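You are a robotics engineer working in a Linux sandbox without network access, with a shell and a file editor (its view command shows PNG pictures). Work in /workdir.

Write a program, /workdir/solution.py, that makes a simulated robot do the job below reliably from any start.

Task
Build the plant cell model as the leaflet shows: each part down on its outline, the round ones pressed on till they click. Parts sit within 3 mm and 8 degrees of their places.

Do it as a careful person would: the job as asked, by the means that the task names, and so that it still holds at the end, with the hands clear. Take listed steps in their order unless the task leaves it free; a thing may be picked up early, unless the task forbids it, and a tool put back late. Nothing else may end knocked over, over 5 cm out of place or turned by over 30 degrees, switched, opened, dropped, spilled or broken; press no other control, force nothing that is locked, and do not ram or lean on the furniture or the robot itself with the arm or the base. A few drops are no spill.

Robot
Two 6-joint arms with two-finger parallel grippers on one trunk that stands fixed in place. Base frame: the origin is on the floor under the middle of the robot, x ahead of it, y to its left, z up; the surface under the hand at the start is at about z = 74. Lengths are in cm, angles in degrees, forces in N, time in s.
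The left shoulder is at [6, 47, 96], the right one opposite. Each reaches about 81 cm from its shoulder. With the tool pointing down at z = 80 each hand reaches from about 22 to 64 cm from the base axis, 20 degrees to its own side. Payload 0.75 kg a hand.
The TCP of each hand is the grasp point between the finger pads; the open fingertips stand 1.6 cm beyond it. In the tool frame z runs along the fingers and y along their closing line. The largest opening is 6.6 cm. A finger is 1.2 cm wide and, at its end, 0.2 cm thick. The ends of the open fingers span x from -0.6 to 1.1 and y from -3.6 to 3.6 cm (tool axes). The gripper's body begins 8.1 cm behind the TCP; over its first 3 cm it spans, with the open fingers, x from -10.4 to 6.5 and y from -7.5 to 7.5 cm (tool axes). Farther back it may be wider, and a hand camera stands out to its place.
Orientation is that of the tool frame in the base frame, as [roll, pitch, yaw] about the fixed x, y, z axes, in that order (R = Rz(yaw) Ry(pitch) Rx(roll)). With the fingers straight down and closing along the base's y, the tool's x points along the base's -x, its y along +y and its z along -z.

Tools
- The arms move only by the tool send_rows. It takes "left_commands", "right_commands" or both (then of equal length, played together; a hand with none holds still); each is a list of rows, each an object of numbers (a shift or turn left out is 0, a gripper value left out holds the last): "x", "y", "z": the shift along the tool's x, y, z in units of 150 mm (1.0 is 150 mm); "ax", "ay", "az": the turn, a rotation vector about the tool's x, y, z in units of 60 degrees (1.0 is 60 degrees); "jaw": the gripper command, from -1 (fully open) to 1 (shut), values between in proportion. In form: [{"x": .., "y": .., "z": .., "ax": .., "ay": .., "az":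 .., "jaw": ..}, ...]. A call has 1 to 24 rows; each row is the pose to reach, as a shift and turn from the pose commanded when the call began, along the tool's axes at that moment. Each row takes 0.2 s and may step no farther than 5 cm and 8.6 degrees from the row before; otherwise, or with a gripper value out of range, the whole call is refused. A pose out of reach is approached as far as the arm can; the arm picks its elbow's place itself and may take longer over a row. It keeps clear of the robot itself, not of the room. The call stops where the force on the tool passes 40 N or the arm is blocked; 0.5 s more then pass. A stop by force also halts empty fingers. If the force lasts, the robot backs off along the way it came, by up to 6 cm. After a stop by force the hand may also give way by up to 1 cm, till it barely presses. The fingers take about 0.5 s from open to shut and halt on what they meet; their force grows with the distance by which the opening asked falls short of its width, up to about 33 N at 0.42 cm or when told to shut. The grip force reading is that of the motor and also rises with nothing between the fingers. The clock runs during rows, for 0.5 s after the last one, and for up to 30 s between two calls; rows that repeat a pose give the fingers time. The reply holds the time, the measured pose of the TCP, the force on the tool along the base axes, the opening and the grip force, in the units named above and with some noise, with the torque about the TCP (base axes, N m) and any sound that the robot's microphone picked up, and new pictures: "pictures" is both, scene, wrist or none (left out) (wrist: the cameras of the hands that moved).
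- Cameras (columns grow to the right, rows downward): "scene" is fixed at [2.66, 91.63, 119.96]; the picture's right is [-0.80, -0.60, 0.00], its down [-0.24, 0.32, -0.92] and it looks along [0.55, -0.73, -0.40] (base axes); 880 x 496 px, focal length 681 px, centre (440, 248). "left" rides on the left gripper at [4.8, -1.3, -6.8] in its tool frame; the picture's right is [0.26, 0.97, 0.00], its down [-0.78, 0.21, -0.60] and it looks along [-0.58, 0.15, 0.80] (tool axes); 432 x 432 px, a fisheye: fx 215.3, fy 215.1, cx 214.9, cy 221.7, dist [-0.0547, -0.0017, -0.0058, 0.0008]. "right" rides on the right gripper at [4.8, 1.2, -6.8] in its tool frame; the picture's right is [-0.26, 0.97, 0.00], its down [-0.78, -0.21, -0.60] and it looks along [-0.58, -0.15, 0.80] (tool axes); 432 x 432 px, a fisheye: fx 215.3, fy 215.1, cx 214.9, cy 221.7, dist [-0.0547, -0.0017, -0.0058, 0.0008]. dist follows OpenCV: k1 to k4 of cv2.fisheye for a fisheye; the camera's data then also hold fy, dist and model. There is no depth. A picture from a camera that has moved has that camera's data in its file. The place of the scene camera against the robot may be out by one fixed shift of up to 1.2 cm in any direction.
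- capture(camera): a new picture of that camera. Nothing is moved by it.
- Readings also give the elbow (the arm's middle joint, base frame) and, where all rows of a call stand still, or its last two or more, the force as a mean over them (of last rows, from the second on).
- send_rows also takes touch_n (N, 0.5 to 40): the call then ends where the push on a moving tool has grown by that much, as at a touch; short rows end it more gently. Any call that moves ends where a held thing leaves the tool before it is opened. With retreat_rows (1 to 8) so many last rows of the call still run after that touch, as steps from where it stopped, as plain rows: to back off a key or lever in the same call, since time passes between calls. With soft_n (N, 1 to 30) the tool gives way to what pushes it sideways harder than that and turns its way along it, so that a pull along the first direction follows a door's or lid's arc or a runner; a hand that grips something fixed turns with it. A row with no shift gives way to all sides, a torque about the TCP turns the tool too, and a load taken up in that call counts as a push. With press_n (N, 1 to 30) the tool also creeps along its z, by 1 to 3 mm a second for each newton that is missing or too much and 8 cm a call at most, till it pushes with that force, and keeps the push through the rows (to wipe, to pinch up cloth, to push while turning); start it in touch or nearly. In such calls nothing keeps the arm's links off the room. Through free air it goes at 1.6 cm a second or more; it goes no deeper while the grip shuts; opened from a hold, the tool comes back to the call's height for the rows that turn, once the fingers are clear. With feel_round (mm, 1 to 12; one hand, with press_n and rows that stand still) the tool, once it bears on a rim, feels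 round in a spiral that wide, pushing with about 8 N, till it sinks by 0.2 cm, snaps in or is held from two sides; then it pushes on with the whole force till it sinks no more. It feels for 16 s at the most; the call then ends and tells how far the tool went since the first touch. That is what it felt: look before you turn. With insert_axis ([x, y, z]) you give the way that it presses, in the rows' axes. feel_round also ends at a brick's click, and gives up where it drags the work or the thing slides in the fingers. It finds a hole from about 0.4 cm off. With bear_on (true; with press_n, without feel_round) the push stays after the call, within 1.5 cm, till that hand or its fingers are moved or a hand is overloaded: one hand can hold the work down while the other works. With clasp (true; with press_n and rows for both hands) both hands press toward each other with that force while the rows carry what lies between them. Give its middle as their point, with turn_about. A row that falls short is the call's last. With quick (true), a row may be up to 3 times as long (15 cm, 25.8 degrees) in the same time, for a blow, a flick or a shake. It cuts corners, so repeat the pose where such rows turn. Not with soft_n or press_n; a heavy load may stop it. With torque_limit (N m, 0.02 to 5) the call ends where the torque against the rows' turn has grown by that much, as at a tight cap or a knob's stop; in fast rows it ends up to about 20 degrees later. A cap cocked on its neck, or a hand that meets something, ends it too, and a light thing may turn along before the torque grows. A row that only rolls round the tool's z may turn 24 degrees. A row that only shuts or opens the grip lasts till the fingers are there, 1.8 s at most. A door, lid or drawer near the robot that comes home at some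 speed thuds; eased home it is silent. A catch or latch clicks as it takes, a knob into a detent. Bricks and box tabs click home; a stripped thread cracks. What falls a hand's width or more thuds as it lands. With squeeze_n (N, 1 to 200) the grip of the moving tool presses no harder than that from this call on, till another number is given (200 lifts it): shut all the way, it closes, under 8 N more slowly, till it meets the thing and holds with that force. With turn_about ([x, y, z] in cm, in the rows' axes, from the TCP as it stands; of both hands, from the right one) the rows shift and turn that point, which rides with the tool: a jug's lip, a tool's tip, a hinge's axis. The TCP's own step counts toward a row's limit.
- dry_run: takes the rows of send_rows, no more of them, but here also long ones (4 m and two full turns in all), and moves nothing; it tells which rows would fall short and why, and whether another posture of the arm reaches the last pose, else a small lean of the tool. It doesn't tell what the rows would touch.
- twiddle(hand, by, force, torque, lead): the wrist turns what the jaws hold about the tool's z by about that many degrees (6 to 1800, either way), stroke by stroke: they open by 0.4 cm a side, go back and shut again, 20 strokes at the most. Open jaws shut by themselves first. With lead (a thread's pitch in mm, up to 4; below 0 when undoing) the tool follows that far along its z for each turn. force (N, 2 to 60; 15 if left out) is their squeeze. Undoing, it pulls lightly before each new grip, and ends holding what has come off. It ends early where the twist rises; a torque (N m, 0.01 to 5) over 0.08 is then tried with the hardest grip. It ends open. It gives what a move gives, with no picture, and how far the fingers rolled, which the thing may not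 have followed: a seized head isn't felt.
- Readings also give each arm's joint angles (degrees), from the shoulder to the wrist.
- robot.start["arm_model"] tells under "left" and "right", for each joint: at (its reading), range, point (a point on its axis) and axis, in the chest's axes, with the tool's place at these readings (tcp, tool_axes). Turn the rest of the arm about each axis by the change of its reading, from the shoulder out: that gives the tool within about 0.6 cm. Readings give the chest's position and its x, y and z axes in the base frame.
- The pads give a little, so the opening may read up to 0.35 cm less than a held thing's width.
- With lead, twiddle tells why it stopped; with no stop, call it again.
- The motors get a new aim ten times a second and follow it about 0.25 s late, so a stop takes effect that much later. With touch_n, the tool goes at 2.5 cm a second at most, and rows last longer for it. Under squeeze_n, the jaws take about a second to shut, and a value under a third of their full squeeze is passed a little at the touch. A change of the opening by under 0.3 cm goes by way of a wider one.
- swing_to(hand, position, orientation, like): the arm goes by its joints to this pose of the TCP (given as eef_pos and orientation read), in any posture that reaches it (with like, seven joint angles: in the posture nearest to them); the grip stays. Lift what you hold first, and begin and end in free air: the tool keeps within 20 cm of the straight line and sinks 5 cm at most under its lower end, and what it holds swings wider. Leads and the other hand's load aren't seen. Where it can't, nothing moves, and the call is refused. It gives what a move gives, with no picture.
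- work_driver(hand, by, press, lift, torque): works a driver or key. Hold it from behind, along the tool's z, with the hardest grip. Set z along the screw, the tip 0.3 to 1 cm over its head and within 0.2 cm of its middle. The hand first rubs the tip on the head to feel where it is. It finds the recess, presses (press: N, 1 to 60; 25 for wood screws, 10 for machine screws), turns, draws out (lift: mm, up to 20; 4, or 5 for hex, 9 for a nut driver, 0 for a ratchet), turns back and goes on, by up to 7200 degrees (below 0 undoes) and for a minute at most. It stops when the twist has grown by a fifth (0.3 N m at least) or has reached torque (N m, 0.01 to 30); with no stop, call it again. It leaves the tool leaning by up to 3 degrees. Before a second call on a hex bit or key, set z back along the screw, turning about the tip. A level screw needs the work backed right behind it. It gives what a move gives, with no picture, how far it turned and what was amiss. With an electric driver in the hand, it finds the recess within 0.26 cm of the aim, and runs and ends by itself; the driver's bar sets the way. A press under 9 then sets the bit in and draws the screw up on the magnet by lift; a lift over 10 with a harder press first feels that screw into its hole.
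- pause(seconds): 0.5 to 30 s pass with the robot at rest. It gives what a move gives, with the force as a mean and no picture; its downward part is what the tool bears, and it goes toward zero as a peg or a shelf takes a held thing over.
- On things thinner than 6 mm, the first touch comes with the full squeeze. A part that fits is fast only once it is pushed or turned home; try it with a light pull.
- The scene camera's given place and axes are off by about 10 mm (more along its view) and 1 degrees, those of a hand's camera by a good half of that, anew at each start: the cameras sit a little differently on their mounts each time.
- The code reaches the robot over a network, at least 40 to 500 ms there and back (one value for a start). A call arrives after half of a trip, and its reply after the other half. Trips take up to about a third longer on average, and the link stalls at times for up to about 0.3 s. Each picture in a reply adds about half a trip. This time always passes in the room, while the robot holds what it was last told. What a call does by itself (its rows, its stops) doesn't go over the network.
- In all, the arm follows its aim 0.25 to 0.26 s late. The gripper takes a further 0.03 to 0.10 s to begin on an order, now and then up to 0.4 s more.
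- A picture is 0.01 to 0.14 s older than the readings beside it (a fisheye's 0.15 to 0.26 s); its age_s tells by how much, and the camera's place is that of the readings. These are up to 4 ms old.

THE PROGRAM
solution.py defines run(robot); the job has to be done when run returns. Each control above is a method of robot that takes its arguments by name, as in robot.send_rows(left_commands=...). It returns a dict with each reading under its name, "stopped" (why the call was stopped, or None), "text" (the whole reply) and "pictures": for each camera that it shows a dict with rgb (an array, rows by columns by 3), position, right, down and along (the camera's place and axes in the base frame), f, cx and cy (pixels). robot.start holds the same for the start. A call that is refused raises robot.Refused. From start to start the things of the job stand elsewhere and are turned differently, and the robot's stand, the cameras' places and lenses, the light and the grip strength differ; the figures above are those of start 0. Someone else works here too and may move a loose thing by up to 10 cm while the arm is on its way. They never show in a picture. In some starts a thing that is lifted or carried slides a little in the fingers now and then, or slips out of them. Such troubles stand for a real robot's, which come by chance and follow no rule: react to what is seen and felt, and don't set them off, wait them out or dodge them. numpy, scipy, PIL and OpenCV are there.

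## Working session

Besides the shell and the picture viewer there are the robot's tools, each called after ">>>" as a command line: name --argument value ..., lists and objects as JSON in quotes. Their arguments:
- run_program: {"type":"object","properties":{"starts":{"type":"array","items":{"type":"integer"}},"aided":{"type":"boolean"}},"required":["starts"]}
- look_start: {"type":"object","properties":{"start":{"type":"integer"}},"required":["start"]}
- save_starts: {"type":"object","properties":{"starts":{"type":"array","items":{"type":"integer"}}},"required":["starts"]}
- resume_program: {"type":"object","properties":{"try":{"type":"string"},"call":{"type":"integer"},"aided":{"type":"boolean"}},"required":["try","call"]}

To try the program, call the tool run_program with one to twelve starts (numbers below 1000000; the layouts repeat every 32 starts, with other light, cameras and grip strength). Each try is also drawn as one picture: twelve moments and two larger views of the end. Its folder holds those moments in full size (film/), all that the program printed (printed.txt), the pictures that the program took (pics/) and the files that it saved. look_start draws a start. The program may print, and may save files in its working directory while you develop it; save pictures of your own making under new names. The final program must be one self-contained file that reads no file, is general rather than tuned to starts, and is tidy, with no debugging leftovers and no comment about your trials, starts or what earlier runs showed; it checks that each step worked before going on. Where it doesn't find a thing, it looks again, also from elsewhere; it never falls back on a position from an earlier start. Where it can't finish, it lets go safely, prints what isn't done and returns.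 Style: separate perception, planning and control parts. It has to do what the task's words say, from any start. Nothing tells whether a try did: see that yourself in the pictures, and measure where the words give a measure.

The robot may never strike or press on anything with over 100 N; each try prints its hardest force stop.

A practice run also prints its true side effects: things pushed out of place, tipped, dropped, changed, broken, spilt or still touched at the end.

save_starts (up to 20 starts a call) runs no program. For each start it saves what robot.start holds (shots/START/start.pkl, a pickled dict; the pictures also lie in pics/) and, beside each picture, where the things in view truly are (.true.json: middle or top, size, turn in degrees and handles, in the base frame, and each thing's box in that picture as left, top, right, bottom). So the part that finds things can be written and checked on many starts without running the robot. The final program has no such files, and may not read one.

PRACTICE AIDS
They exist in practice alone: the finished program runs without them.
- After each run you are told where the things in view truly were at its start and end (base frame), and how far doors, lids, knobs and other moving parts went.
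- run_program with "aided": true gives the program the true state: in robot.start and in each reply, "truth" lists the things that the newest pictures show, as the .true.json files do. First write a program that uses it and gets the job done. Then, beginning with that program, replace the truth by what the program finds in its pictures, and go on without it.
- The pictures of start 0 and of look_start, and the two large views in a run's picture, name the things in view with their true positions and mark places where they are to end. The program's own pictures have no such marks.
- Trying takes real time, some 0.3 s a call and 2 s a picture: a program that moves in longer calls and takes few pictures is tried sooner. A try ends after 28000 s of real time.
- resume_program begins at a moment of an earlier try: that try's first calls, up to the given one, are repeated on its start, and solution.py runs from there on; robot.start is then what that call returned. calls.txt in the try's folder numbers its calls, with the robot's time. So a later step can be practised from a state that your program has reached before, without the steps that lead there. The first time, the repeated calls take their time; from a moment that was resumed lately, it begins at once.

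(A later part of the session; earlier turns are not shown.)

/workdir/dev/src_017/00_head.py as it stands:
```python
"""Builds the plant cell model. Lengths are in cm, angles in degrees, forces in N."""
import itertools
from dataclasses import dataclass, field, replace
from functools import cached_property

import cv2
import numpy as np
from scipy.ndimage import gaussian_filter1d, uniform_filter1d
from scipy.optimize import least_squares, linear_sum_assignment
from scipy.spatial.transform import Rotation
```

```bash
cd /workdir && cat src/00_head.py src/10_kit.py src/80_skills.py
```

```text
"""Builds the plant cell model. Lengths are in cm, angles in degrees, forces in N."""
import itertools
from copy import copy
from dataclasses import dataclass, field, replace
from functools import cached_property

import cv2
import numpy as np
from scipy.ndimage import gaussian_filter1d, uniform_filter1d
from scipy.optimize import least_squares, linear_sum_assignment
from scipy.spatial.transform import Rotation


# ======================================================================
# The kit, as the leaflet shows it
# ======================================================================

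@dataclass(frozen=True)
class Kind:
    """A kind of part. Its tint (redness and blueness against wood) runs from deep to pale with the glare on it;
    bloom is how much wider it looks in pictures than it is."""
    name: str
    length: float
    width: float
    height: float
    dome: float
    ink: tuple
    deep: tuple
    pale: tuple
    brightness: tuple = (-1.6, 1.0)
    plate: tuple = ()
    bloom: float = 0.997

    @property
    def round(self):
        return self.length == self.width

    @property
    def tint(self):
        return np.r_[np.add(self.deep, self.pale) / 2, 0.12 * sum(self.brightness) * (self.dome > 0)]

    @property
    def grip_heights(self):
        """How far above the part's foot the fingertips may stay, each with its cost; the usual one comes first."""
        if self.dome:
            return (0.38, 0), (0.58, 1.0)
        return ((0.8, 0), (1.35, 0.7)) if self.plate else ((0.62, 0), (1.2, 2.5))

    @property
    def grip_height(self):
        return self.grip_heights[0][0]

    @property
    def power(self):
        return 2.0 if self.round else 2.55


STARCH = Kind("starch grain", 2.2, 2.2, 2.04, 1.05, (225, 222, 195), (-0.1, 0.15), (-0.17, 0.28), (-0.4, 1.0), bloom=1.012)
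VESICLE = Kind("vesicle", 1.6, 1.6, 1.84, 0.73, (175, 55, 40), (0.82, 0.12), (0.64, -0.06), bloom=0.99)
YELLOW = Kind("yellow reticulum", 4.4, 1.9, 1.73, 0, (220, 185, 55), (0.06, -1.1), (-0.02, -0.28))
TEAL = Kind("teal reticulum", 5.7, 2.2, 1.79, 0, (45, 120, 110), (-0.85, 0.26), (-0.52, 0.27))
GOLGI = Kind("golgi body", 4.7, 2.7, 1.8, 0, (210, 115, 130), (0.33, 0.43), (0.13, 0.44))
MITO = Kind("mitochondrion", 3.3, 1.7, 1.72, 0, (215, 125, 45), (0.42, -0.62), (0.07, 0.04))
CHLORO = Kind("chloroplast", 4.0, 2.1, 1.72, 0, (70, 135, 50), (-0.8, -0.45), (-0.48, 0.04))
NUCLEUS = Kind("nucleus", 5.0, 5.0, 2.2, 0, (110, 65, 125), (0.12, 0.75), (-0.04, 0.57), plate=(0.47, 0.3))
NUCLEOLUS = Kind("nucleolus", 1.8, 1.8, 1.76, 0.82, (30, 25, 35), (0.02, 0.16), (-0.05, 0.37), (-2.5, -0.6), bloom=0.975)
VACUOLE = Kind("vacuole", 9.6, 5.2, 2.57, 0, (85, 140, 180), (-0.62, 0.56), (-0.42, 0.45), plate=(0.46, 0.15))
KINDS = (STARCH, VESICLE, YELLOW, TEAL, GOLGI, MITO, CHLORO, NUCLEUS, NUCLEOLUS, VACUOLE)


@dataclass(frozen=True)
class Slot:
    """A part's place in the frame of the cell base's floor."""
    step: int
    kind: Kind
    x: float
    y: float
    yaw: float = 0.0
    z: float = 0.0

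    @property
    def pose(self):
        return level_frame(self.x, self.y, self.z, self.yaw)


SLOTS = (
    Slot(2, STARCH, -3.6, 3.6), Slot(2, VESICLE, -3.4, -4.2), Slot(2, VESICLE, 11.0, -5.5),
    Slot(3, YELLOW, -6.6, -7.7), Slot(3, TEAL, -8.8, -3.6, -8),
    Slot(4, GOLGI, 0.8, -6.6, 10),
    Slot(5, MITO, -10.0, 7.2, 30), Slot(5, MITO, 1.8, 6.4, 20), Slot(5, MITO, 7.2, -6.8, -12),
    Slot(6, CHLORO, -4.2, 7.5, 8), Slot(6, CHLORO, 7.8, 6.6, -15), Slot(6, CHLORO, 11.3, 0.0, 90),
    Slot(7, NUCLEUS, -8.6, 1.8),
    Slot(8, NUCLEOLUS, -8.6, 1.8, z=NUCLEUS.height),
    Slot(9, VACUOLE, 3.2, 0.0),
)

BASE_HALF = (15.0, 11.0)
BASE_CORNER = 3.05
RIM_WIDTH = 0.91
RIM_HEIGHT = 0.59
PEG_HEIGHT = 0.7
FLOOR_HEIGHT = 2.0
FLOOR_COLOUR = np.array([212.0, 210.0, 145.0])
TABLE_Z = 74.0
FLOOR_Z = TABLE_Z + FLOOR_HEIGHT
WIDEST_GAP = 6.6
GRIP_POINT = np.array([0.3, 0.0, 1.0])


# ======================================================================
# Control: looking round
# ======================================================================

class Setback(Exception):
    """A step didn't work; what is known of the table has been brought up to date."""


class Hands:
    """Both arms at the table: one works while the other waits aside."""

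    def __init__(self, robot):
        self.arms = [Arm(robot, "right"), Arm(robot, "left")]
        self.bench = Bench(level_frame(48, 0, FLOOR_Z, 0))
        self.tracker = BaseTracker()
        self.active = None

    @staticmethod
    def _parking(arm):
        return frame((30, 42 * arm.outward, 97), tool_axes(0))

    def wake(self):
        for arm in self.arms:
            arm.swing(raised(arm.tool, 2))
        self.active = self.arms[1]
        self.park()
        self.active = self.arms[0]

    @property
    def in_turn(self):
        """The arm at work, then the other."""
        return sorted(self.arms, key=lambda arm: arm is not self.active)

    def park(self):
        if self.active:
            self.go(self.active, self._parking(self.active), WIDEST_GAP)
            self.active = None

    def try_go(self, arm, goal, gap=None, load=np.zeros((0, 3))):
        """Takes a hand to a pose, over all that is known to be in the way; False if it was stopped."""
        if arm is not self.active:
            self.park()
            self.active = arm
        height = 85.0
        if self.bench.terrain:
            height = max(min(arm.tool[2, 3], goal[2, 3]), 80.0)
            path = arm.arc(*(raised(end, max(height - end[2, 3], 0)) for end in (arm.tool, goal)))
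            path[:, 2, 3] = height
            height += np.clip(1.3 - Obstacles(self.bench).headroom(path, gap or arm.gap, load), 0, 12)
        return arm.travel(goal, height, gap)

    def go(self, arm, goal, gap=None, load=np.zeros((0, 3))):
        if not self.try_go(arm, goal, gap, load):
            raise Setback(f"the {arm.side} hand was stopped on its way")

    def look(self, arm):
        return arm.shoot(self.bench.base)

    def see_base(self, view, anew=False):
        """The base's pose as a view shows it, or None."""
        fit = (self.tracker.discover if anew else self.tracker.locate)(view, self.bench.placed)
        if fit is None:
            return None
        view.base = self.bench.base = levelled(view.pose @ fit.pose, FLOOR_Z)
        return view.pose @ fit.pose

    def find_base(self, arm, load=None):
        """The base's pose, seen from where the hand is or else from higher up."""
        for lookout in (None, (44, 14, 94), (44, 0, 94), (50, 28, 94)):
            if lookout:
                place = np.multiply(lookout, (1, arm.outward, 1))
                self.try_go(arm, frame(place, tool_axes(arm.heading_to(place), 10)))
            view = self.look(arm)
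            if load:
                view.cover(carry(load.pose, SHAPES[load.kind].cloud))
            base = self.see_base(view)
            if base is not None:
                return base
        raise Setback("the cell base wasn't found")

    def look_at(self, point, swivel=0.0):
        """A close view of a point on the table, from as near above it as an arm comes."""
        arm = self.active if self.active and abs(point[1]) < 8 else self.arms[int(point[1] > 0)]
        heading = arm.heading_to(point)
        for back in range(0, 40, 2):
            place = (*(point - back * heading_vector(heading))[:2], max(point[2] + 6, 83))
            tool = frame(place, tool_axes(heading + swivel, min(back, 20)))
            if strain(arm, tool) + Obstacles(self.bench).cost(tool, [WIDEST_GAP]) < 4:
                break
        self.go(arm, tool, WIDEST_GAP)
        return self.look(arm)


class Survey:
    """Finds the cell base, calibrates both arms on it, and maps the table."""

    STATIONS = ((38, 10, -15), (54, 22, 10), (62, 44, 10), (38, 46, -15))
    CALIBRATION_VIEWS = ((-70, 0, 84), (0, 0, 90), (0, 30, 85), (100, 0, 84), (150, -20, 86),
                         (45, 30, 84), (-45, 30, 84), (0, 15, 83), (125, -25, 85))

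    def __init__(self, hands):
        self.hands, self.bench = hands, hands.bench
        self.calibration = Calibration([arm.model for arm in hands.arms])

    def _tour(self, height=95.0, heading=0.0):
        """Views of the whole table."""
        for arm, (x, y, tilt) in itertools.product(self.hands.in_turn, self.STATIONS):
            if self.hands.try_go(arm, frame((x, y * arm.outward, height), tool_axes(heading * arm.outward, tilt))):
                yield self.hands.look(arm)

    def _calibrate_arm(self, arm):
        """Sights the base in several postures of the arm."""
        sighted = 0
        for swivel, tilt, height in self.CALIBRATION_VIEWS:
            heading = arm.heading_to(self.bench.base[:3, 3])
            tool = frame((*self.bench.base[:2, 3], height), tool_axes(heading + swivel * arm.outward, tilt))
            tool = shifted(tool, -4 * heading_vector(heading))
            while np.linalg.norm(arm.kinematics.wrist(tool)) > 57:
                tool = shifted(tool, -heading_vector(heading))
            if sighted == 5 or not self.hands.try_go(arm, tool):
                continue
            fit = self.hands.tracker.locate(self.hands.look(arm), [])
            if fit and fit.hits > 220:
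                if apart(arm.camera @ fit.pose, self.bench.base) > (6, 3, 1.5, 1.5, 1.5)[sighted]:
                    self.calibration.note_base_moved()
                self.calibration.add_sight(arm.model, arm.joints, fit.pose)
                self.calibration.solve()
                self.bench.base = levelled(arm.camera @ fit.pose, FLOOR_Z)
                sighted += 1
        if sighted < 3:
            raise Setback(f"the {arm.side} hand didn't see enough of the cell base")

    def calibrate(self):
        views = itertools.chain(self._tour(), self._tour(90, -35), self._tour(90, 35))
        if all(self.hands.see_base(view, anew=True) is None for view in views):
            raise Setback("the cell base wasn't found")
        for arm in self.hands.in_turn:
            self._calibrate_arm(arm)

    def map_table(self):
        views = []
        for view in self._tour():
            self.hands.see_base(view)
            self.bench.update(view)
            views.append(view)
        if len(views) < len(self.STATIONS):
            raise Setback("the table couldn't be looked over")
        self.bench.terrain = Terrain(views, self.bench.loose_parts)

    def _search_views(self, kind):
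        """Views of where parts of a kind were last seen, then of the whole table, then of the cell base."""
        unsure = [part for part in self.bench.vanished + self.bench.parts if part.kind == kind and part.sureness <= 0.5]
        for part in unsure[:-4:-1]:
            yield from (self.hands.look_at(part.middle, swivel) for swivel in (0, 50, -50))
        yield from self._tour(92, -25)
        yield from self._tour(88, 25)
        yield from (self.hands.look_at(corner) for corner in base_corners(self.bench.base))

    def look_for(self, kind):
        """Looks round until all the loose parts of a kind are surely known, or there is nowhere left to look."""
        views = self._search_views(kind)
        while len(self.bench.sure(kind)) < self.bench.wanted(kind) and (view := next(views, None)):
            self.bench.update(view)

    def inspect(self):
        """Looks the model over, and opens the slots again on which the parts plainly don't sit."""
        doubts = dict.fromkeys(self.bench.placed, 0)
        for swivel in (0, 0, 40, -40, 0, 70, -70):
            if not doubts:
                return
            view = self.hands.look_at((self.bench.base @ min(doubts, key=doubts.get).pose)[:3, 3], swivel)
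            base = self.hands.see_base(view)
            for slot in [] if base is None else [slot for slot in doubts if shows(view, Part(slot.kind, base @ slot.pose))]:
                doubts[slot] += 1
                if seat_support(view, slot.kind, base @ slot.pose) > (0.35 if slot.kind.round else 0.6):
                    del doubts[slot]
        for slot in [slot for slot, count in doubts.items() if count > 2]:
            self.bench.reopen(slot)
```

```bash
cd /workdir && cat src/85_handling.py src/90_main.py
```

```text
# ======================================================================
# Control: handling the parts
# ======================================================================

class Slipped(Setback):
    """A part has left the hand."""


class Jammed(Setback):
    """A part won't go on its slot as it is held."""


@dataclass
class Load:
    """A part in a hand: its pose in the tool, the opening that holds it, and where it was taken."""
    arm: Arm
    kind: Kind
    held: np.ndarray
    width: float
    origin: np.ndarray

    @property
    def pose(self):
        return self.arm.tool @ self.held

    @property
    def foot(self):
        return self.held[:3, 3]

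    @property
    def points(self):
        return carry(self.held, SHAPES[self.kind].cloud[::4])

    @property
    def lost(self):
        return self.arm.gap < min(self.width, self.kind.width) - 0.7

    def tool_for(self, pose):
        return pose @ inverse(self.held)

    def miss(self, pose):
        """The twist from a pose to where the part is."""
        return twist_of(inverse(pose) @ self.pose)


class Handling:
    """Taking, carrying and setting down one part; each step checks itself and raises Setback if it fails."""

    ABOVE = 4.0

    def __init__(self, hands):
        self.hands, self.bench = hands, hands.bench

    def take(self, pick):
        arm, part, kind = pick.arm, pick.part, pick.part.kind
        planned = part.pose
        part.failed_grips.append((heading_of(planned @ pick.grip), pick.height))
        self.hands.go(arm, raised(planned @ pick.grip, self.ABOVE), pick.gap)
        if not self.bench.confirm(part, self.hands.look(arm)):
            raise Setback(f"the {kind.name} wasn't seen where it was")
        if apart(part.pose, planned) > 1.5 or abs(yaw_of(inverse(planned) @ part.pose)) > 12:
            part.failed_grips.pop()
            raise Setback(f"the {kind.name} has moved")
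        if apart(part.pose @ pick.grip, arm.tool) > 0.4:
            arm.move(raised(part.pose @ pick.grip, self.ABOVE - 1), free=True)
        try:
            self._surround(pick)
            return self._close_on(pick)
        except Setback:
            arm.grip(pick.gap)
            arm.move(raised(arm.tool, self.ABOVE))
            raise

    def _surround(self, pick):
        """Brings the open fingers down round the part, correcting by sight."""
        arm, part, kind = pick.arm, pick.part, pick.part.kind
        ground = self.bench.ground(part.middle)
        room = np.array((0.14, 0.25, 0.23) if kind.dome else (0.3, 0.25, 0.3))
        arrived = arm.move(part.pose @ pick.grip, step=1.0)
        for attempt, leniency in enumerate((1, 1.2, 1.4, 1.7)):
            if attempt:
                arrived = arm.settle(part.pose @ pick.grip, GRIP_POINT, 0.06, tries=2)
            pose, support = refit_standing(self.hands.look(arm), kind, part.pose, ground, 0.7, (-6, 0, 6))
            if support < 0.5:
                part.sureness = 0.4
            if support < 0.5 or not arrived:
                break
            part.move_to(drawn_to_height(pose, arm.camera, part.pose[2, 3] if attempt else standing_level(pose[2, 3], ground)))
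            miss = carry(arm.tool, GRIP_POINT) - carry(part.pose @ pick.grip, GRIP_POINT) + (0, 0, 0.06)
            if (abs(miss @ level_axes(heading_of(arm.tool))) < leniency * room).all():
                return
        raise Setback(f"the fingers didn't get round the {kind.name}")

    def _close_on(self, pick):
        """Shuts the fingers gently, and firmly only once the part is seen to sit well between them."""
        arm, part, kind = pick.arm, pick.part, pick.part.kind
        arm.grip(0, squeeze=8)
        planned, skew = inverse(pick.grip), wrap(heading_of(pick.grip), 90)
        width = kind.length if abs(planned[1, 0]) > 0.7 and not kind.round else kind.width
        before = inverse(arm.tool) @ part.pose
        guess = arm.tool @ shifted(before, (0, -before[1, 3], 0))
        pose, support = refit_standing(self.hands.look(arm), kind, guess, self.bench.ground(part.middle), 0.5,
                                       np.arange(min(skew, 0) - 8, max(skew, 0) + 9, 4))
        held = inverse(arm.tool) @ pose
        along, across, depth = abs(held - planned)[:3, 3]
        if support > 0.5:
            part.move_to(pose)
            if along < (0.35 if kind.round else 0.8) and across < 0.2 and depth < 0.45 and abs(arm.gap - width) < 0.3:
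                arm.grip(0)
                if -0.4 < arm.gap - width < 0.15:
                    self.bench.parts.remove(part)
                    return Load(arm, kind, held, arm.gap, pose)
        raise Setback(f"the grip on the {kind.name} didn't hold")

    def check(self, load):
        """Raises Slipped if the part is no longer between the fingers."""
        if "left the tool" in (load.arm.stopped or ""):
            load.arm.grip(0)
        if load.lost:
            self.bench.parts.append(Part(load.kind, levelled(load.pose, self.bench.ground(load.pose[:3, 3])), 0.5))
            load.arm.grip(load.width + 1.5)
            raise Slipped(f"the {load.kind.name} slipped out")

    def carry(self, load, pose):
        try:
            self.hands.go(load.arm, load.tool_for(pose), load=load.points)
        finally:
            self.check(load)

    def release(self, load):
        arm = load.arm
        arm.grip(min(arm.gap + 1.1, WIDEST_GAP))
        arm.move(raised(arm.tool, self.ABOVE))

    def set_down(self, load, pose):
        self.carry(load, raised(pose, 1.8))
        load.arm.move(load.tool_for(raised(pose, -0.2)), step=0.5)
        self.check(load)
        if load.miss(pose)[2] > 1.3:
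            raise Setback(f"there is something under the {load.kind.name}")
        self._let_go(load)

    def abandon(self, load):
        """Lowers the part onto whatever is under it, and leaves it there."""
        foot = load.pose[:3, 3]
        load.arm.move(raised(load.arm.tool, self.bench.ground(foot) - foot[2]), step=0.5)
        self._let_go(load)

    def _let_go(self, load):
        self.bench.parts.append(Part(load.kind, levelled(load.pose, self.bench.ground(load.pose[:3, 3]))))
        self.release(load)

    def pull_base(self, pull):
        arm, start = pull.arm, self.bench.base
        self.hands.go(arm, raised(start @ pull.grip, self.ABOVE), PullPlanner.GAP)
        base = self.hands.find_base(arm)
        if apart(base, start) > 1.5:
            raise Setback("the cell base isn't where it was")
        arm.move(raised(base @ pull.grip, 2), free=True)
        arm.move(base @ pull.grip, step=0.7)
        arm.grip(0)
        if arm.gap > RIM_WIDTH - 0.5:
            grip = inverse(self.bench.base) @ arm.tool
            arm.move(shifted(arm.tool, (-pull.distance, 0, 0)), step=1.0)
            self.bench.base = levelled(arm.tool @ inverse(grip), FLOOR_Z)
            arm.move(arm.tool)
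        arm.grip(PullPlanner.GAP)
        arm.move(raised(arm.tool, self.ABOVE + 3))
        if self.hands.find_base(arm)[0, 3] > start[0, 3] - pull.distance + 3:
            raise Setback("the cell base didn't come along")


class Fitting:
    """Puts a held part on its slot: over it by sight, down by feel, and home till it clicks if it is round."""

    HIGH = 3.2
    HOVER = 1.2
    TRIES = 6
    PLAIN_TRIES = 3

    def __init__(self, handling, load, slot, pose):
        self.handling, self.hands, self.bench = handling, handling.hands, handling.bench
        self.load, self.arm, self.slot = load, load.arm, slot
        self.goal, self.place = pose, inverse(self.bench.base) @ pose
        self.entry = 0.65 if slot.kind.round else 0.55

    def run(self):
        self.handling.carry(self.load, raised(self.goal, self.HIGH))
        self._sight()
        for attempt in range(self.TRIES):
            self._line_up()
            if self._snap_on(attempt) if self.slot.kind.round else self._lay_on(attempt):
                self.handling.release(self.load)
                return self._verify()
            self._back_off()
        raise Jammed(f"the {self.slot.kind.name} wouldn't go down")

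    def _sight(self):
        """Looks at the held part and at the base; either may have moved so far that a new plan is needed."""
        load, wanted = self.load, self.load.tool_for(self.goal)
        self.handling.check(load)
        view = self.hands.look(self.arm)
        load.held = refit_held(view, load.kind, load.held)[0]
        view.cover(carry(load.pose, SHAPES[load.kind].cloud))
        base = self.hands.see_base(view)
        if base is None:
            self.hands.find_base(self.arm, load)
            raise Setback("the cell base wasn't in sight")
        self.goal = base @ self.place
        change = twist_of(inverse(wanted) @ load.tool_for(self.goal))
        if np.linalg.norm(change[:3]) > 2 or np.linalg.norm(change[3:]) > 8:
            raise Setback("the cell base or the held part has moved")

    @property
    def _height(self):
        return self.load.miss(self.goal)[2]

    @property
    def _held_up(self):
        return self._height > self.HOVER + 0.4

    @property
    def _hover(self):
        """Where the part waits so as to sink squarely onto its peg or rib."""
        above = np.clip(self._height, self.HOVER - 0.15, self.HOVER + 0.1) - self.entry
        return shifted(raised(self.goal, self.entry), above * self.arm.sinking_way(self.load.foot))

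    def _line_up(self):
        load = self.load
        for _ in range(4):
            if not self.arm.settle(load.tool_for(self._hover), load.foot, 0.05, tries=4):
                self.handling.check(load)
                raise Setback(f"the {self.arm.side} hand was stopped over the cell base")
            self._sight()
            if apart(load.pose, self._hover) < 0.07 and abs(load.miss(self.goal)[5]) < 1 and not self._held_up:
                break
        if apart(load.pose, self._hover) > 0.3 or self._held_up:
            raise Setback(f"the {load.kind.name} can't be brought over its place")

    def _enter(self):
        """Lowers the part, and presses it down if it passes over its peg or rib."""
        self.arm.last_sound = None
        self.arm.sink(self.load.foot, self._height - 0.2)
        if -0.2 < self._height - self.entry < 0 and not self._clicked:
            self.arm.sink(self.load.foot, 0.3)
        self.handling.check(self.load)
        if self._height > self.entry - 0.15 and not self._clicked:
            return False
        self.arm.nudge(self.load.tool_for(raised(self.goal, -0.4 if self.slot.kind.round else -0.25)), self.load.foot, free=False)
        self.handling.check(self.load)
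        return True

    @property
    def _clicked(self):
        return (self.arm.last_sound or "").endswith("snap")

    def _snap_on(self, attempt):
        if (self._enter() or attempt >= self.PLAIN_TRIES) and not self._clicked:
            self.arm.feel_in(12 + 2 * attempt)
        return self._clicked

    def _lay_on(self, attempt):
        if not self._enter():
            if attempt < self.PLAIN_TRIES:
                return False
            self.arm.feel_in(5)
        self._sight()
        miss = self.load.miss(self.goal)
        return np.linalg.norm(miss[:2]) < 0.25 and miss[2] < 0.35 and np.linalg.norm(miss[3:5]) < 7

    def _back_off(self):
        arm = self.arm
        if not arm.aim_known:
            arm.move(raised(arm.tool, self.HIGH))
            arm.swing(arm.tool)
        else:
            arm.move(raised(arm.tool, max(self.HOVER - self._height, 0.5)), step=0.5)
        self._sight()

    def _verify(self):
        """Books the part as placed if it has clicked and stayed so, or is seen on its outline."""
        slot = self.slot
        self.bench.placed.append(slot)
        if slot.kind.round and self._clicked:
            return
        view = self.hands.look(self.arm)
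        base = self.hands.see_base(view)
        if slot.kind.round or seat_support(view, slot.kind, self.goal if base is None else base @ self.place) < 0.6:
            self.bench.reopen(slot)
# ======================================================================
# The job
# ======================================================================

class Builder:
    """Goes through the leaflet's steps, trying each one anew after a setback."""

    TRIES = 5

    def __init__(self, robot):
        self.hands = Hands(robot)
        self.arms, self.bench = self.hands.arms, self.hands.bench
        self.survey, self.handling = Survey(self.hands), Handling(self.hands)
        self.weighed_base = None

    def _persist(self, step, *arguments):
        for _ in range(self.TRIES):
            try:
                return step(*arguments)
            except Setback as setback:
                last = setback
        raise last

    def _move_part(self, part, slot, pull=None):
        """Takes a part once, and puts it on its slot or at least nearer to that."""
        route = Route(self.arms, self.bench, slot, part, pull)
        pick = route.pick(part, self.hands.active)
        if pick.cost == np.inf:
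            part.sureness = 0.3
            raise Setback(f"the {part.kind.name} is out of reach")
        load, jammed = self.handling.take(pick), False
        for attempt in range(6):
            put = route.put(load.arm, load.held, onto_slot=attempt < 3 and not jammed)
            try:
                if put.cost == np.inf:
                    return self.handling.set_down(load, load.origin)
                if put.on_slot:
                    return Fitting(self.handling, load, slot, put.pose).run()
                return self.handling.set_down(load, put.pose)
            except Slipped:
                raise
            except Setback as setback:
                jammed |= isinstance(setback, Jammed)
                route = Route(self.arms, self.bench, slot, pull=pull)
        self.handling.abandon(load)

    def _bring_base_in_reach(self):
        """Draws the base nearer if that pays; weighed anew whenever the base turns out to have moved."""
        if self.weighed_base is not None and apart(self.weighed_base, self.bench.base) < 3:
            return
        for kind in KINDS:
            self.survey.look_for(kind)
        pull = PullPlanner(self.arms, self.bench).best()
        for part in pull.blockers:
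            slots = [slot for slot in self.bench.open_slots if slot.kind == part.kind]
            self._move_part(part, min(slots, key=lambda slot: apart(self.bench.base @ slot.pose, part.pose)), pull)
        if pull.distance:
            self.handling.pull_base(pull)
        self.weighed_base = self.bench.base

    def _advance(self, slot):
        """Brings a part to a slot, or one grip nearer to it."""
        self._persist(self._bring_base_in_reach)
        self.survey.look_for(slot.kind)
        if not self.bench.loose(slot.kind):
            raise Setback(f"no {slot.kind.name} was found")
        self._move_part(choose_part(self.arms, self.bench, slot), slot)

    def _fill(self, slot):
        """If a slot takes many tries, the table is mapped and the base's place weighed anew."""
        failure = Setback(f"the {slot.kind.name} didn't get to its place")
        for attempt in range(5 * self.TRIES):
            if attempt and attempt % self.TRIES == 0:
                self._persist(self.survey.map_table)
                self.weighed_base = None
            try:
                self._advance(slot)
            except Setback as setback:
                failure = setback
            if slot in self.bench.placed:
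                return
        raise failure

    def build(self):
        self._persist(self.hands.wake)
        self._persist(self.survey.calibrate)
        self._persist(self.survey.map_table)
        for _ in range(3):
            for slot in self.bench.open_slots:
                self._fill(slot)
            self._persist(self.survey.inspect)
            if not self.bench.open_slots:
                return

    def withdraw(self):
        self._persist(self.hands.park)


def run(robot):
    builder = Builder(robot)
    for stage in (builder.build, builder.withdraw):
        try:
            stage()
        except Setback as setback:
            print(f"Stopped, because {setback}.")
    if builder.bench.open_slots:
        print("Not in place:", ", ".join(slot.kind.name for slot in builder.bench.open_slots))
```

```bash
cd /workdir && cat src/60_plan.py src/40_bench.py
```

```text
# ======================================================================
# Planning
# ======================================================================

TILTS = np.array([-20, -10, 0, 10, 15, 20, 25, 30, 35, 40, 45, 50, 55])
HEADINGS = np.arange(0, 360, 15)
HOP_COST = 3.0


class Obstacles:
    """Height maps of all that a hand must keep clear of, but for the part that it handles."""

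    BODY = np.array([[x, y, -8.1] for x in (-10.4, -6, -2, 2.5, 6.5) for y in (-7, -3.5, 0, 3.5, 7)] + [[5.5, 0, -6.3]])
    FINGER = np.array([[x, y, Fingers.TIP - depth] for depth in (0, 0.6, 1.3, 2.2, 3.4, 4.8)
                       for x in (-0.17 - 0.36 * depth, 0.3, 0.82 + 0.2 * depth)
                       for y in (0.1 * depth, 0.18 + 0.44 * depth)])

    def __init__(self, bench, without=None):
        terrain = self.terrain = bench.terrain
        inside = -off_base(bench.base, terrain.points)
        self.kit = np.float32((FLOOR_Z + RIM_HEIGHT * (inside < RIM_WIDTH)) * (inside > 0))
        for part in bench.parts + bench.placed_parts:
            if part is not without:
                terrain.paint(self.kit, part.footprint(), part.body[:, 2].max())
        self.kit_grown, self.terrain_grown = (cv2.dilate(heights, np.ones((15, 15)))
                                              for heights in (self.kit, terrain.heights))
        self.rims = cv2.dilate(terrain.heights, cv2.getStructuringElement(cv2.MORPH_ELLIPSE, (5, 5)))

    def _sinks(self, heights, tools, points):
        """How deep the points of each tool pose sink into a height map."""
        placed = points @ np.swapaxes(tools[..., :3, :3], -1, -2) + tools[..., None, :3, 3]
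        return (self.terrain.at(heights, placed) - placed[..., 2]).max(-1)

    def _fingers(self, gap):
        finger = self.FINGER + (0, gap / 2, 0)
        return np.vstack([finger, finger * (1, -1, 1)])

    def cost(self, tools, gaps=()):
        """The cost of coming near things with the hand's body and, at the given gaps, with its fingers."""
        checks = [(self.kit_grown, self.BODY, 0.8, 5), (self.terrain_grown, self.BODY, 0.5, 1)]
        if len(gaps):
            fingers = np.vstack([self._fingers(gap) for gap in gaps])
            checks += [(self.kit, fingers, 0.1, 10), (self.terrain.heights, fingers, 0.15, 10), (self.rims, fingers, 0.3, 3)]
        return sum(weight * np.maximum(self._sinks(heights, tools, points) + margin, 0)
                   for heights, points, margin, weight in checks)

    def headroom(self, tools, gap, load=np.zeros((0, 3))):
        """How far the hand, with the points of its load, stays above everything along a path of tool poses."""
        points = np.vstack([self.BODY, self._fingers(gap), load])
        return -self._sinks(np.maximum(self.kit_grown, self.terrain_grown), tools, points).max()

    def free_spots(self, radius, keep_clear=None):
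        """Places on bare, level ground with that much room all round."""
        terrain, taken = self.terrain, np.float32(self.kit > 0)
        if keep_clear is not None:
            terrain.paint(taken, keep_clear, 1)
        free = (terrain.depth_within(terrain.level) > radius + 1) & (terrain.depth_within(taken == 0) > radius + 2.5)
        spots = np.dstack([terrain.points[..., :2], terrain.heights])
        return spots[::8, ::8][free[::8, ::8]]


def beam_clearance(tools):
    """How far the hand stays from the beam that carries the arms along the table's near edge."""
    corners = np.array([[x, y, -8.1] for x in (-10.4, 6.5) for y in (-7, 7)] + [[5.5, 0, -6.3], [0, 5, -3], [0, -5, -3]])
    x, z = (tools[..., axis, :3] @ corners.T + tools[..., axis, 3:] for axis in (0, 2))
    return np.hypot(np.maximum(x - 14, 0), np.maximum(z - 77, 0)).min(-1) - 5


def strain(arm, tools):
    """The cost of an arm's posture at tool poses and just above them; infinite where it can't work."""
    kinematics, costs = arm.kinematics, []
    for poses in (tools, raised(tools, 4)):
        joints = kinematics.inverse(poses) - arm.model.offsets
        stretch, roll, bend = np.linalg.norm(kinematics.wrist(poses), axis=-1), abs(joints[..., 3]), joints[..., 4]
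        leeway = np.minimum(joints - kinematics.limits[:, 0], kinematics.limits[:, 1] - joints)
        fits = ((leeway > (5, 1, 5, 5, 5, 8)).all(-1) & (bend > 9) & (roll < 105)
                & (stretch < kinematics.upper_arm + kinematics.forearm - 0.6))
        awkward = [np.maximum(stretch - 55, 0) / 4, np.maximum(32 - stretch, 0) / 6, roll / 100,
                   np.maximum(28 - bend, 0) / 14, np.maximum(60 - leeway[..., 5], 0) / 60,
                   np.maximum(6 - leeway[..., 1], 0) / 2]
        costs.append(np.where(fits, np.square(awkward).sum(0), np.inf))
    return np.maximum(*costs) + np.square(tilt_of(tools) / 35) + np.square(np.maximum(2.5 - beam_clearance(tools), 0))


def strain_at_slot(arm, tools):
    """Fitting a part asks for a more upright hand than taking it."""
    return 1.5 * strain(arm, tools) + np.square(np.maximum(tilt_of(tools) - 22, 0) / 8)


def grips(height, headings, tilts):
    """Tool poses, in the frame of a thing's foot, that grip its middle with the fingertips at that height."""
    axes, angle = tool_axes(headings, tilts), np.radians(tilts)
    rise = height + (Fingers.TIP - GRIP_POINT[2]) * np.cos(angle) + 0.5 * abs(np.sin(angle))
    return frame(np.multiply.outer(rise, (0, 0, 1)) - axes @ GRIP_POINT, axes)


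def width_across(kind, skew):
    """A part's width between fingers whose heading is skewed against its length."""
    ring = oval(kind.length / 2, kind.width / 2, kind.power, 96)[0] @ level_axes(skew)
    return 2 * abs(ring[abs(ring[:, 0]) < 1.0, 1]).max()


def repeats(tools, height, failed_grips):
    """How often the fingers have failed along about the same line and at about the same height."""
    return sum(np.exp(-np.square(wrap(heading_of(tools) - heading, 180) / 25) - np.square((height - level) / 0.5))
               for heading, level in failed_grips)


def fitting_yaws(kind):
    return HEADINGS if kind.round else np.array([0, 180])


@dataclass
class Pick:
    """A way to take a part: the tool's pose in the part's frame, the fingertips' height, and how wide to open."""
    cost: float
    arm: object
    part: Part
    grip: np.ndarray
    height: float
    gap: float


@dataclass
class Put:
    """A way to put a held part down: its pose in the room, on its slot or on a spot of the table."""
    cost: float
    pose: np.ndarray
    on_slot: bool


class Route:
    """The cheapest ways to bring a part to its slot, set down and taken anew on the way where one grip won't do.

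    Costs are tabled by arm, by hold (across the part, or by its ends) and by the hand's tilt.
    """

    def __init__(self, arms, bench, slot, part=None, pull=None):
        """Given a pull of the base, the part is only taken out of its way."""
        kind = self.kind = slot.kind
        self.arms, self.pull = arms, pull
        self.obstacles = Obstacles(bench, without=part)
        self.goal = shifted(bench.base, (-pull.distance if pull else 0, 0, 0)) @ slot.pose
        self.holds = (0,) if kind.round or kind.length > WIDEST_GAP - 0.8 else (0, 90)
        helds = inverse(grips(kind.grip_height, np.array(self.holds)[:, None], TILTS))
        self.direct = np.array([[self._cost_at_slot(arm, held).min(0) for held in helds] for arm in arms])

    @property
    def _goals(self):
        return self.goal @ frame(axes=level_axes(fitting_yaws(self.kind)))

    def _cost_at_slot(self, arm, helds):
        """For each way round that fits the slot, the cost of each of a stack of holds."""
        tools, by_ends = self._goals[:, None] @ inverse(helds), not self.kind.round and abs(helds[0, 1, 0]) > 0.7
        cost = strain_at_slot(arm, tools) + 5 * by_ends
        gap = (self.kind.length if by_ends else self.kind.width) + 0.8
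        return cost if self.pull else cost + self.obstacles.cost(tools, [gap])

    def _cost_at_spots(self, arm, tools):
        cost = strain(arm, tools)
        cost[cost < np.inf] += self.obstacles.cost(tools[cost < np.inf])
        return cost

    @staticmethod
    def _lean_cost(lean):
        """A part let go on the table at a slight lean settles by itself."""
        return np.where(abs(lean) <= 16, np.square(lean / 9), np.inf)

    @cached_property
    def spots(self):
        return self.obstacles.free_spots(self.kind.length / 2, self.pull.swept if self.pull else None)

    @cached_property
    def _by_spots(self):
        """The cost to go of a part that lies at each spot in each yaw, and of a held one that is first set down."""
        tools = frame(self.spots)[:, None, None] @ grips(self.kind.grip_height, HEADINGS[:, None], TILTS)
        alike = len(fitting_yaws(self.kind))
        costs = np.array([self._cost_at_spots(arm, tools) for arm in self.arms])
        costs = costs.reshape(len(self.arms), len(self.spots), alike, len(HEADINGS) // alike, len(TILTS)).min(2)
        costs = np.stack([np.roll(costs, -hold // HEADINGS[1], 2) + hold / 90 for hold in self.holds], 1)
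        held, leaning = self.direct, self._lean_cost(TILTS[:, None] - TILTS)
        for _ in range(3):
            lying = HOP_COST + (costs + np.minimum(held, self.direct)[:, :, None, None]).min((0, 1, 4))
            held = ((costs + lying[..., None]).min((2, 3), initial=np.inf)[:, :, None] + leaning).min(3)
        return np.tile(lying, alike), held

    def _picks(self, part, onward, short=0.0):
        """The best grips of each sort; a short grip takes the part nearer to the hand than its middle."""
        kind = self.kind
        skews = (0,) if kind.round else (0, -15, 15, -30, 30, -45, 45, 75, 90, 105)
        for skew, (height, height_cost) in itertools.product(skews, kind.grip_heights):
            width, hold = width_across(kind, skew), int(skew > 45)
            if width > WIDEST_GAP - 0.6 or hold >= len(self.holds):
                continue
            choices = grips(height, skew + fitting_yaws(kind)[:, None], TILTS)
            choices = shifted(choices, short * unit(choices[..., :3, 0] * (1, 1, 0)))
            tools = part.pose @ choices
            extra = height_cost + hold + np.square((skew - 90 * hold) / 12) + 2 * repeats(tools, height, part.failed_grips)
            by_arm = [strain(arm, tools) + extra + rest[hold] for arm, rest in zip(self.arms, onward)]
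            for room, room_cost in ((2.0, 0), (1.1, 0.7)):
                gap = min(width + room, WIDEST_GAP)
                crowding = self.obstacles.cost(tools, np.linspace(width, gap, 3)) + room_cost
                for arm, costs in zip(self.arms, by_arm + crowding):
                    yield Pick(costs.min(), arm, part, choices[best_of(costs)], height, gap)

    def pick(self, part, favourite=None):
        """The best way to take the part; the arm that is at work already is slightly favoured."""
        def cheapest(onward, short=0.0):
            return min(self._picks(part, onward, short), key=lambda pick: pick.cost - 0.3 * (pick.arm is favourite))

        if not self.pull:
            pick = cheapest(self.direct)
            if pick.cost < self.direct.min() + HOP_COST + 1:
                return pick
        by_spot = self._by_spots[1]
        pick = cheapest(by_spot if self.pull else np.minimum(by_spot, self.direct))
        for short in np.linspace(0.3, 0.45 + (self.kind.length - self.kind.width) / 2, 3):
            if pick.cost == np.inf:
                pick = cheapest(by_spot, short)
        return pick

    def put(self, arm, held, onto_slot):
        """The best place for the part that an arm holds, with the pose held in its tool."""
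        best = Put(np.inf, self.goal, True)
        if onto_slot and not self.pull:
            costs = self._cost_at_slot(arm, held[None])
            best = Put(costs.min(), self._goals[costs.argmin()], True)
        if best.cost < self.direct.min() + HOP_COST or not len(self.spots):
            return best
        for lean in (0, -6, 6, -11, 11, -16, 16):
            axes = turn(lean * held[1, :3])
            rest = frame((0, 0, -(SHAPES[self.kind].cloud @ axes[2]).min()), axes)
            poses = frame(self.spots[:, None], level_axes(HEADINGS)) @ rest
            costs = (self._cost_at_spots(arm, poses @ inverse(held)) + self._by_spots[0] + self._lean_cost(lean)
                     + 0.02 * apart(poses, arm.tool))
            if costs.min() < best.cost:
                best = Put(costs.min(), poses[best_of(costs)], False)
        return best


def best_of(costs):
    return np.unravel_index(costs.argmin(), costs.shape)


@dataclass
class Pull:
    """A way to draw the cell base nearer by its rim; grip is the tool's pose in the base's frame."""
    cost: float
    distance: float
    arm: object = None
    grip: np.ndarray = None
    swept: np.ndarray = None
    blockers: list = ()


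class PullPlanner:
    """Weighs drawing the cell base toward the robot, for slots that the arms reach only at a slant or not at all."""

    NEAREST = 23.0
    GAP = 2.6

    def __init__(self, arms, bench):
        self.arms, self.bench = arms, bench

    def _effort(self, base):
        """Roughly what the open slots would cost with the base at that pose."""
        total = 0
        for kind in KINDS:
            slots = [slot for slot in self.bench.open_slots if slot.kind == kind]
            if slots:
                costs = rough_costs(self.arms, base, slots, self.bench.loose(kind))
                total += costs[linear_sum_assignment(costs)].sum()
        return total

    def _rim_grips(self):
        """Grips on the near rim, with a cost that grows with their distance from the line of the pull."""
        base = self.bench.base
        corners = np.c_[octagon(*np.subtract(BASE_HALF, RIM_WIDTH / 2), BASE_CORNER - 0.3 * RIM_WIDTH), np.zeros(8)]
        feet = np.array([frame(a + share * (b - a), level_axes(bearing(b - a)))
                         for a, b in zip(corners, np.roll(corners, -1, 0))
                         for share in np.linspace(0, 1, int(np.linalg.norm(b - a) / 1.3) + 1)[1:-1]])
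        offsets = feet[:, :3, 3] @ base[:3, :3].T
        near = (offsets[:, 0] < 0) & (abs(offsets[:, 1]) < 6)
        choices = feet[near, None, None] @ grips(0.15, np.array([[0], [180]]), TILTS[TILTS <= 30])
        return choices, np.square(offsets[near, 1] / 2.5)[:, None, None] + self._crowding(base @ choices)

    def _crowding(self, tools):
        return Obstacles(replace(self.bench, parts=[])).cost(tools, [self.GAP])

    def best(self):
        bench, terrain = self.bench, self.bench.terrain
        corners, (choices, grip_costs) = base_corners(bench.base), self._rim_grips()
        pulls = [Pull(self._effort(bench.base), 0.0)]
        for distance in np.arange(corners[:, 0].min() - self.NEAREST, 3, -2.0):
            end = shifted(bench.base, (-distance, 0, 0))
            swept = np.vstack([corners, base_corners(end)])
            area = np.zeros(terrain.heights.shape, np.float32)
            terrain.paint(area, swept, 1)
            if (terrain.heights[area > 0] > TABLE_Z + 2).any():
                continue
            room = terrain.depth_within(area == 0)
            blockers = [part for part in bench.loose_parts
                        if terrain.at(room, part.body).min() < 2.2 and off_base(bench.base, part.middle) > 0]
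            effort = self._effort(end) + 1.3 * HOP_COST * (1 + len(blockers)) + 0.1 * distance
            for arm in self.arms:
                costs = grip_costs + np.maximum(*(strain(arm, base @ choices) for base in (bench.base, end)))
                pulls.append(Pull(effort + costs.min(), distance, arm, choices[best_of(costs)], swept, blockers))
        return min(pulls, key=lambda pull: pull.cost)


def rough_costs(arms, base, slots, parts):
    """What each of some slots would cost with each of some parts of their kind, leaving obstacles aside."""
    def by_tilt(measure, pose):
        kind = slots[0].kind
        tools = pose @ grips(kind.grip_height, fitting_yaws(kind)[:, None], TILTS)
        return np.array([measure(arm, tools).min(0) for arm in arms])

    costs = np.zeros((len(slots), len(parts)))
    takes = [by_tilt(strain, part.pose) for part in parts]
    for row, slot in enumerate(slots):
        put = by_tilt(strain_at_slot, base @ slot.pose)
        for column, (part, take) in enumerate(zip(parts, takes)):
            reach = np.array([np.linalg.norm((part.middle - arm.kinematics.shoulder)[:2]) for arm in arms])
            by_spot = put.min(1) + 1.5 * HOP_COST + np.clip(reach - 50, 0, 25) / 3
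            costs[row, column] = min((take + put).min(), by_spot.min(), 100)
    return costs


def choose_part(arms, bench, slot):
    """The loose part that suits a slot best, given the other open slots of its kind; first one that lies on the base."""
    parts = bench.sure(slot.kind) or bench.loose(slot.kind)
    parts = [part for part in parts if off_base(bench.base, part.middle) < 0] or parts
    slots = [slot] + [other for other in bench.open_slots if other.kind == slot.kind and other != slot]
    return parts[linear_sum_assignment(rough_costs(arms, bench.base, slots[:len(parts)], parts))[1][0]]
# ======================================================================
# Perception: what is known of the table
# ======================================================================

@dataclass
class Bench:
    """The cell base, the slots that hold their parts, the sightings of loose parts, and those that didn't last."""
    base: np.ndarray
    terrain: Terrain = None
    parts: list = field(default_factory=list)
    placed: list = field(default_factory=list)
    vanished: list = field(default_factory=list)

    @property
    def open_slots(self):
        return [slot for slot in SLOTS if slot not in self.placed]

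    @property
    def placed_parts(self):
        return [Part(slot.kind, self.base @ slot.pose) for slot in self.placed]

    def ground(self, point):
        """The height at which a part would stand at that point."""
        if off_base(self.base, point) < 0:
            return FLOOR_Z + max((part.kind.height for part in self.placed_parts if part.bears(point)), default=0)
        if self.terrain is None:
            return TABLE_Z + Terrain.TRAY_FLOOR / 2
        return min(self.terrain.at(self.terrain.heights, point), TABLE_Z + Terrain.TRAY_FLOOR)

    def wanted(self, kind):
        return sum(slot.kind == kind for slot in self.open_slots)

    def loose(self, kind):
        """The surest sightings of a kind, as many as the model still needs."""
        sightings = [part for part in self.parts if part.kind == kind]
        return sorted(sightings, key=lambda part: -part.sureness)[:self.wanted(kind)]

    def sure(self, kind):
        return [part for part in self.loose(kind) if part.sureness > 0.5]

    @property
    def loose_parts(self):
        return [part for kind in KINDS for part in self.loose(kind)]

    def reopen(self, slot):
        """Counts a slot's part as loose again."""
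        self.placed.remove(slot)
        self.parts.append(Part(slot.kind, self.base @ slot.pose))

    def update(self, view, kinds=KINDS, aim=None):
        """Takes in what a view shows of the loose parts, and doubts those that it should show and doesn't."""
        kinds = [kind for kind in kinds if self.wanted(kind)]
        missed = [part for part in self.parts if part is aim or (part.kind in kinds and shows(view, part))]
        for seen in PartFinder(view, self.ground).find(kinds, missed):
            if seen.among(self.placed_parts, 1):
                continue
            part = seen.among(self.parts, 2)
            if not part:
                seen.failed_grips = (seen.among(self.vanished, 2) or seen).failed_grips
                self.parts.append(seen)
                continue
            if seen.sureness > part.sureness - 0.25 or part in missed:
                part.move_to(seen.pose)
            part.sureness = min(max(part.sureness, seen.sureness) + 0.15 * min(part.sureness, seen.sureness), 1)
            missed = [other for other in missed if other is not part]
        for part in missed:
            part.sureness *= 0.5
        self.vanished += [part for part in missed if part.sureness < 0.3]
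        self.parts = [part for part in distinct(self.parts) if part.sureness >= 0.3]

    def confirm(self, part, view):
        """Whether a view that is aimed at a part shows it about where it was."""
        part.sureness = min(part.sureness, 0.55)
        self.update(view, [part.kind], aim=part)
        return part in self.parts
```

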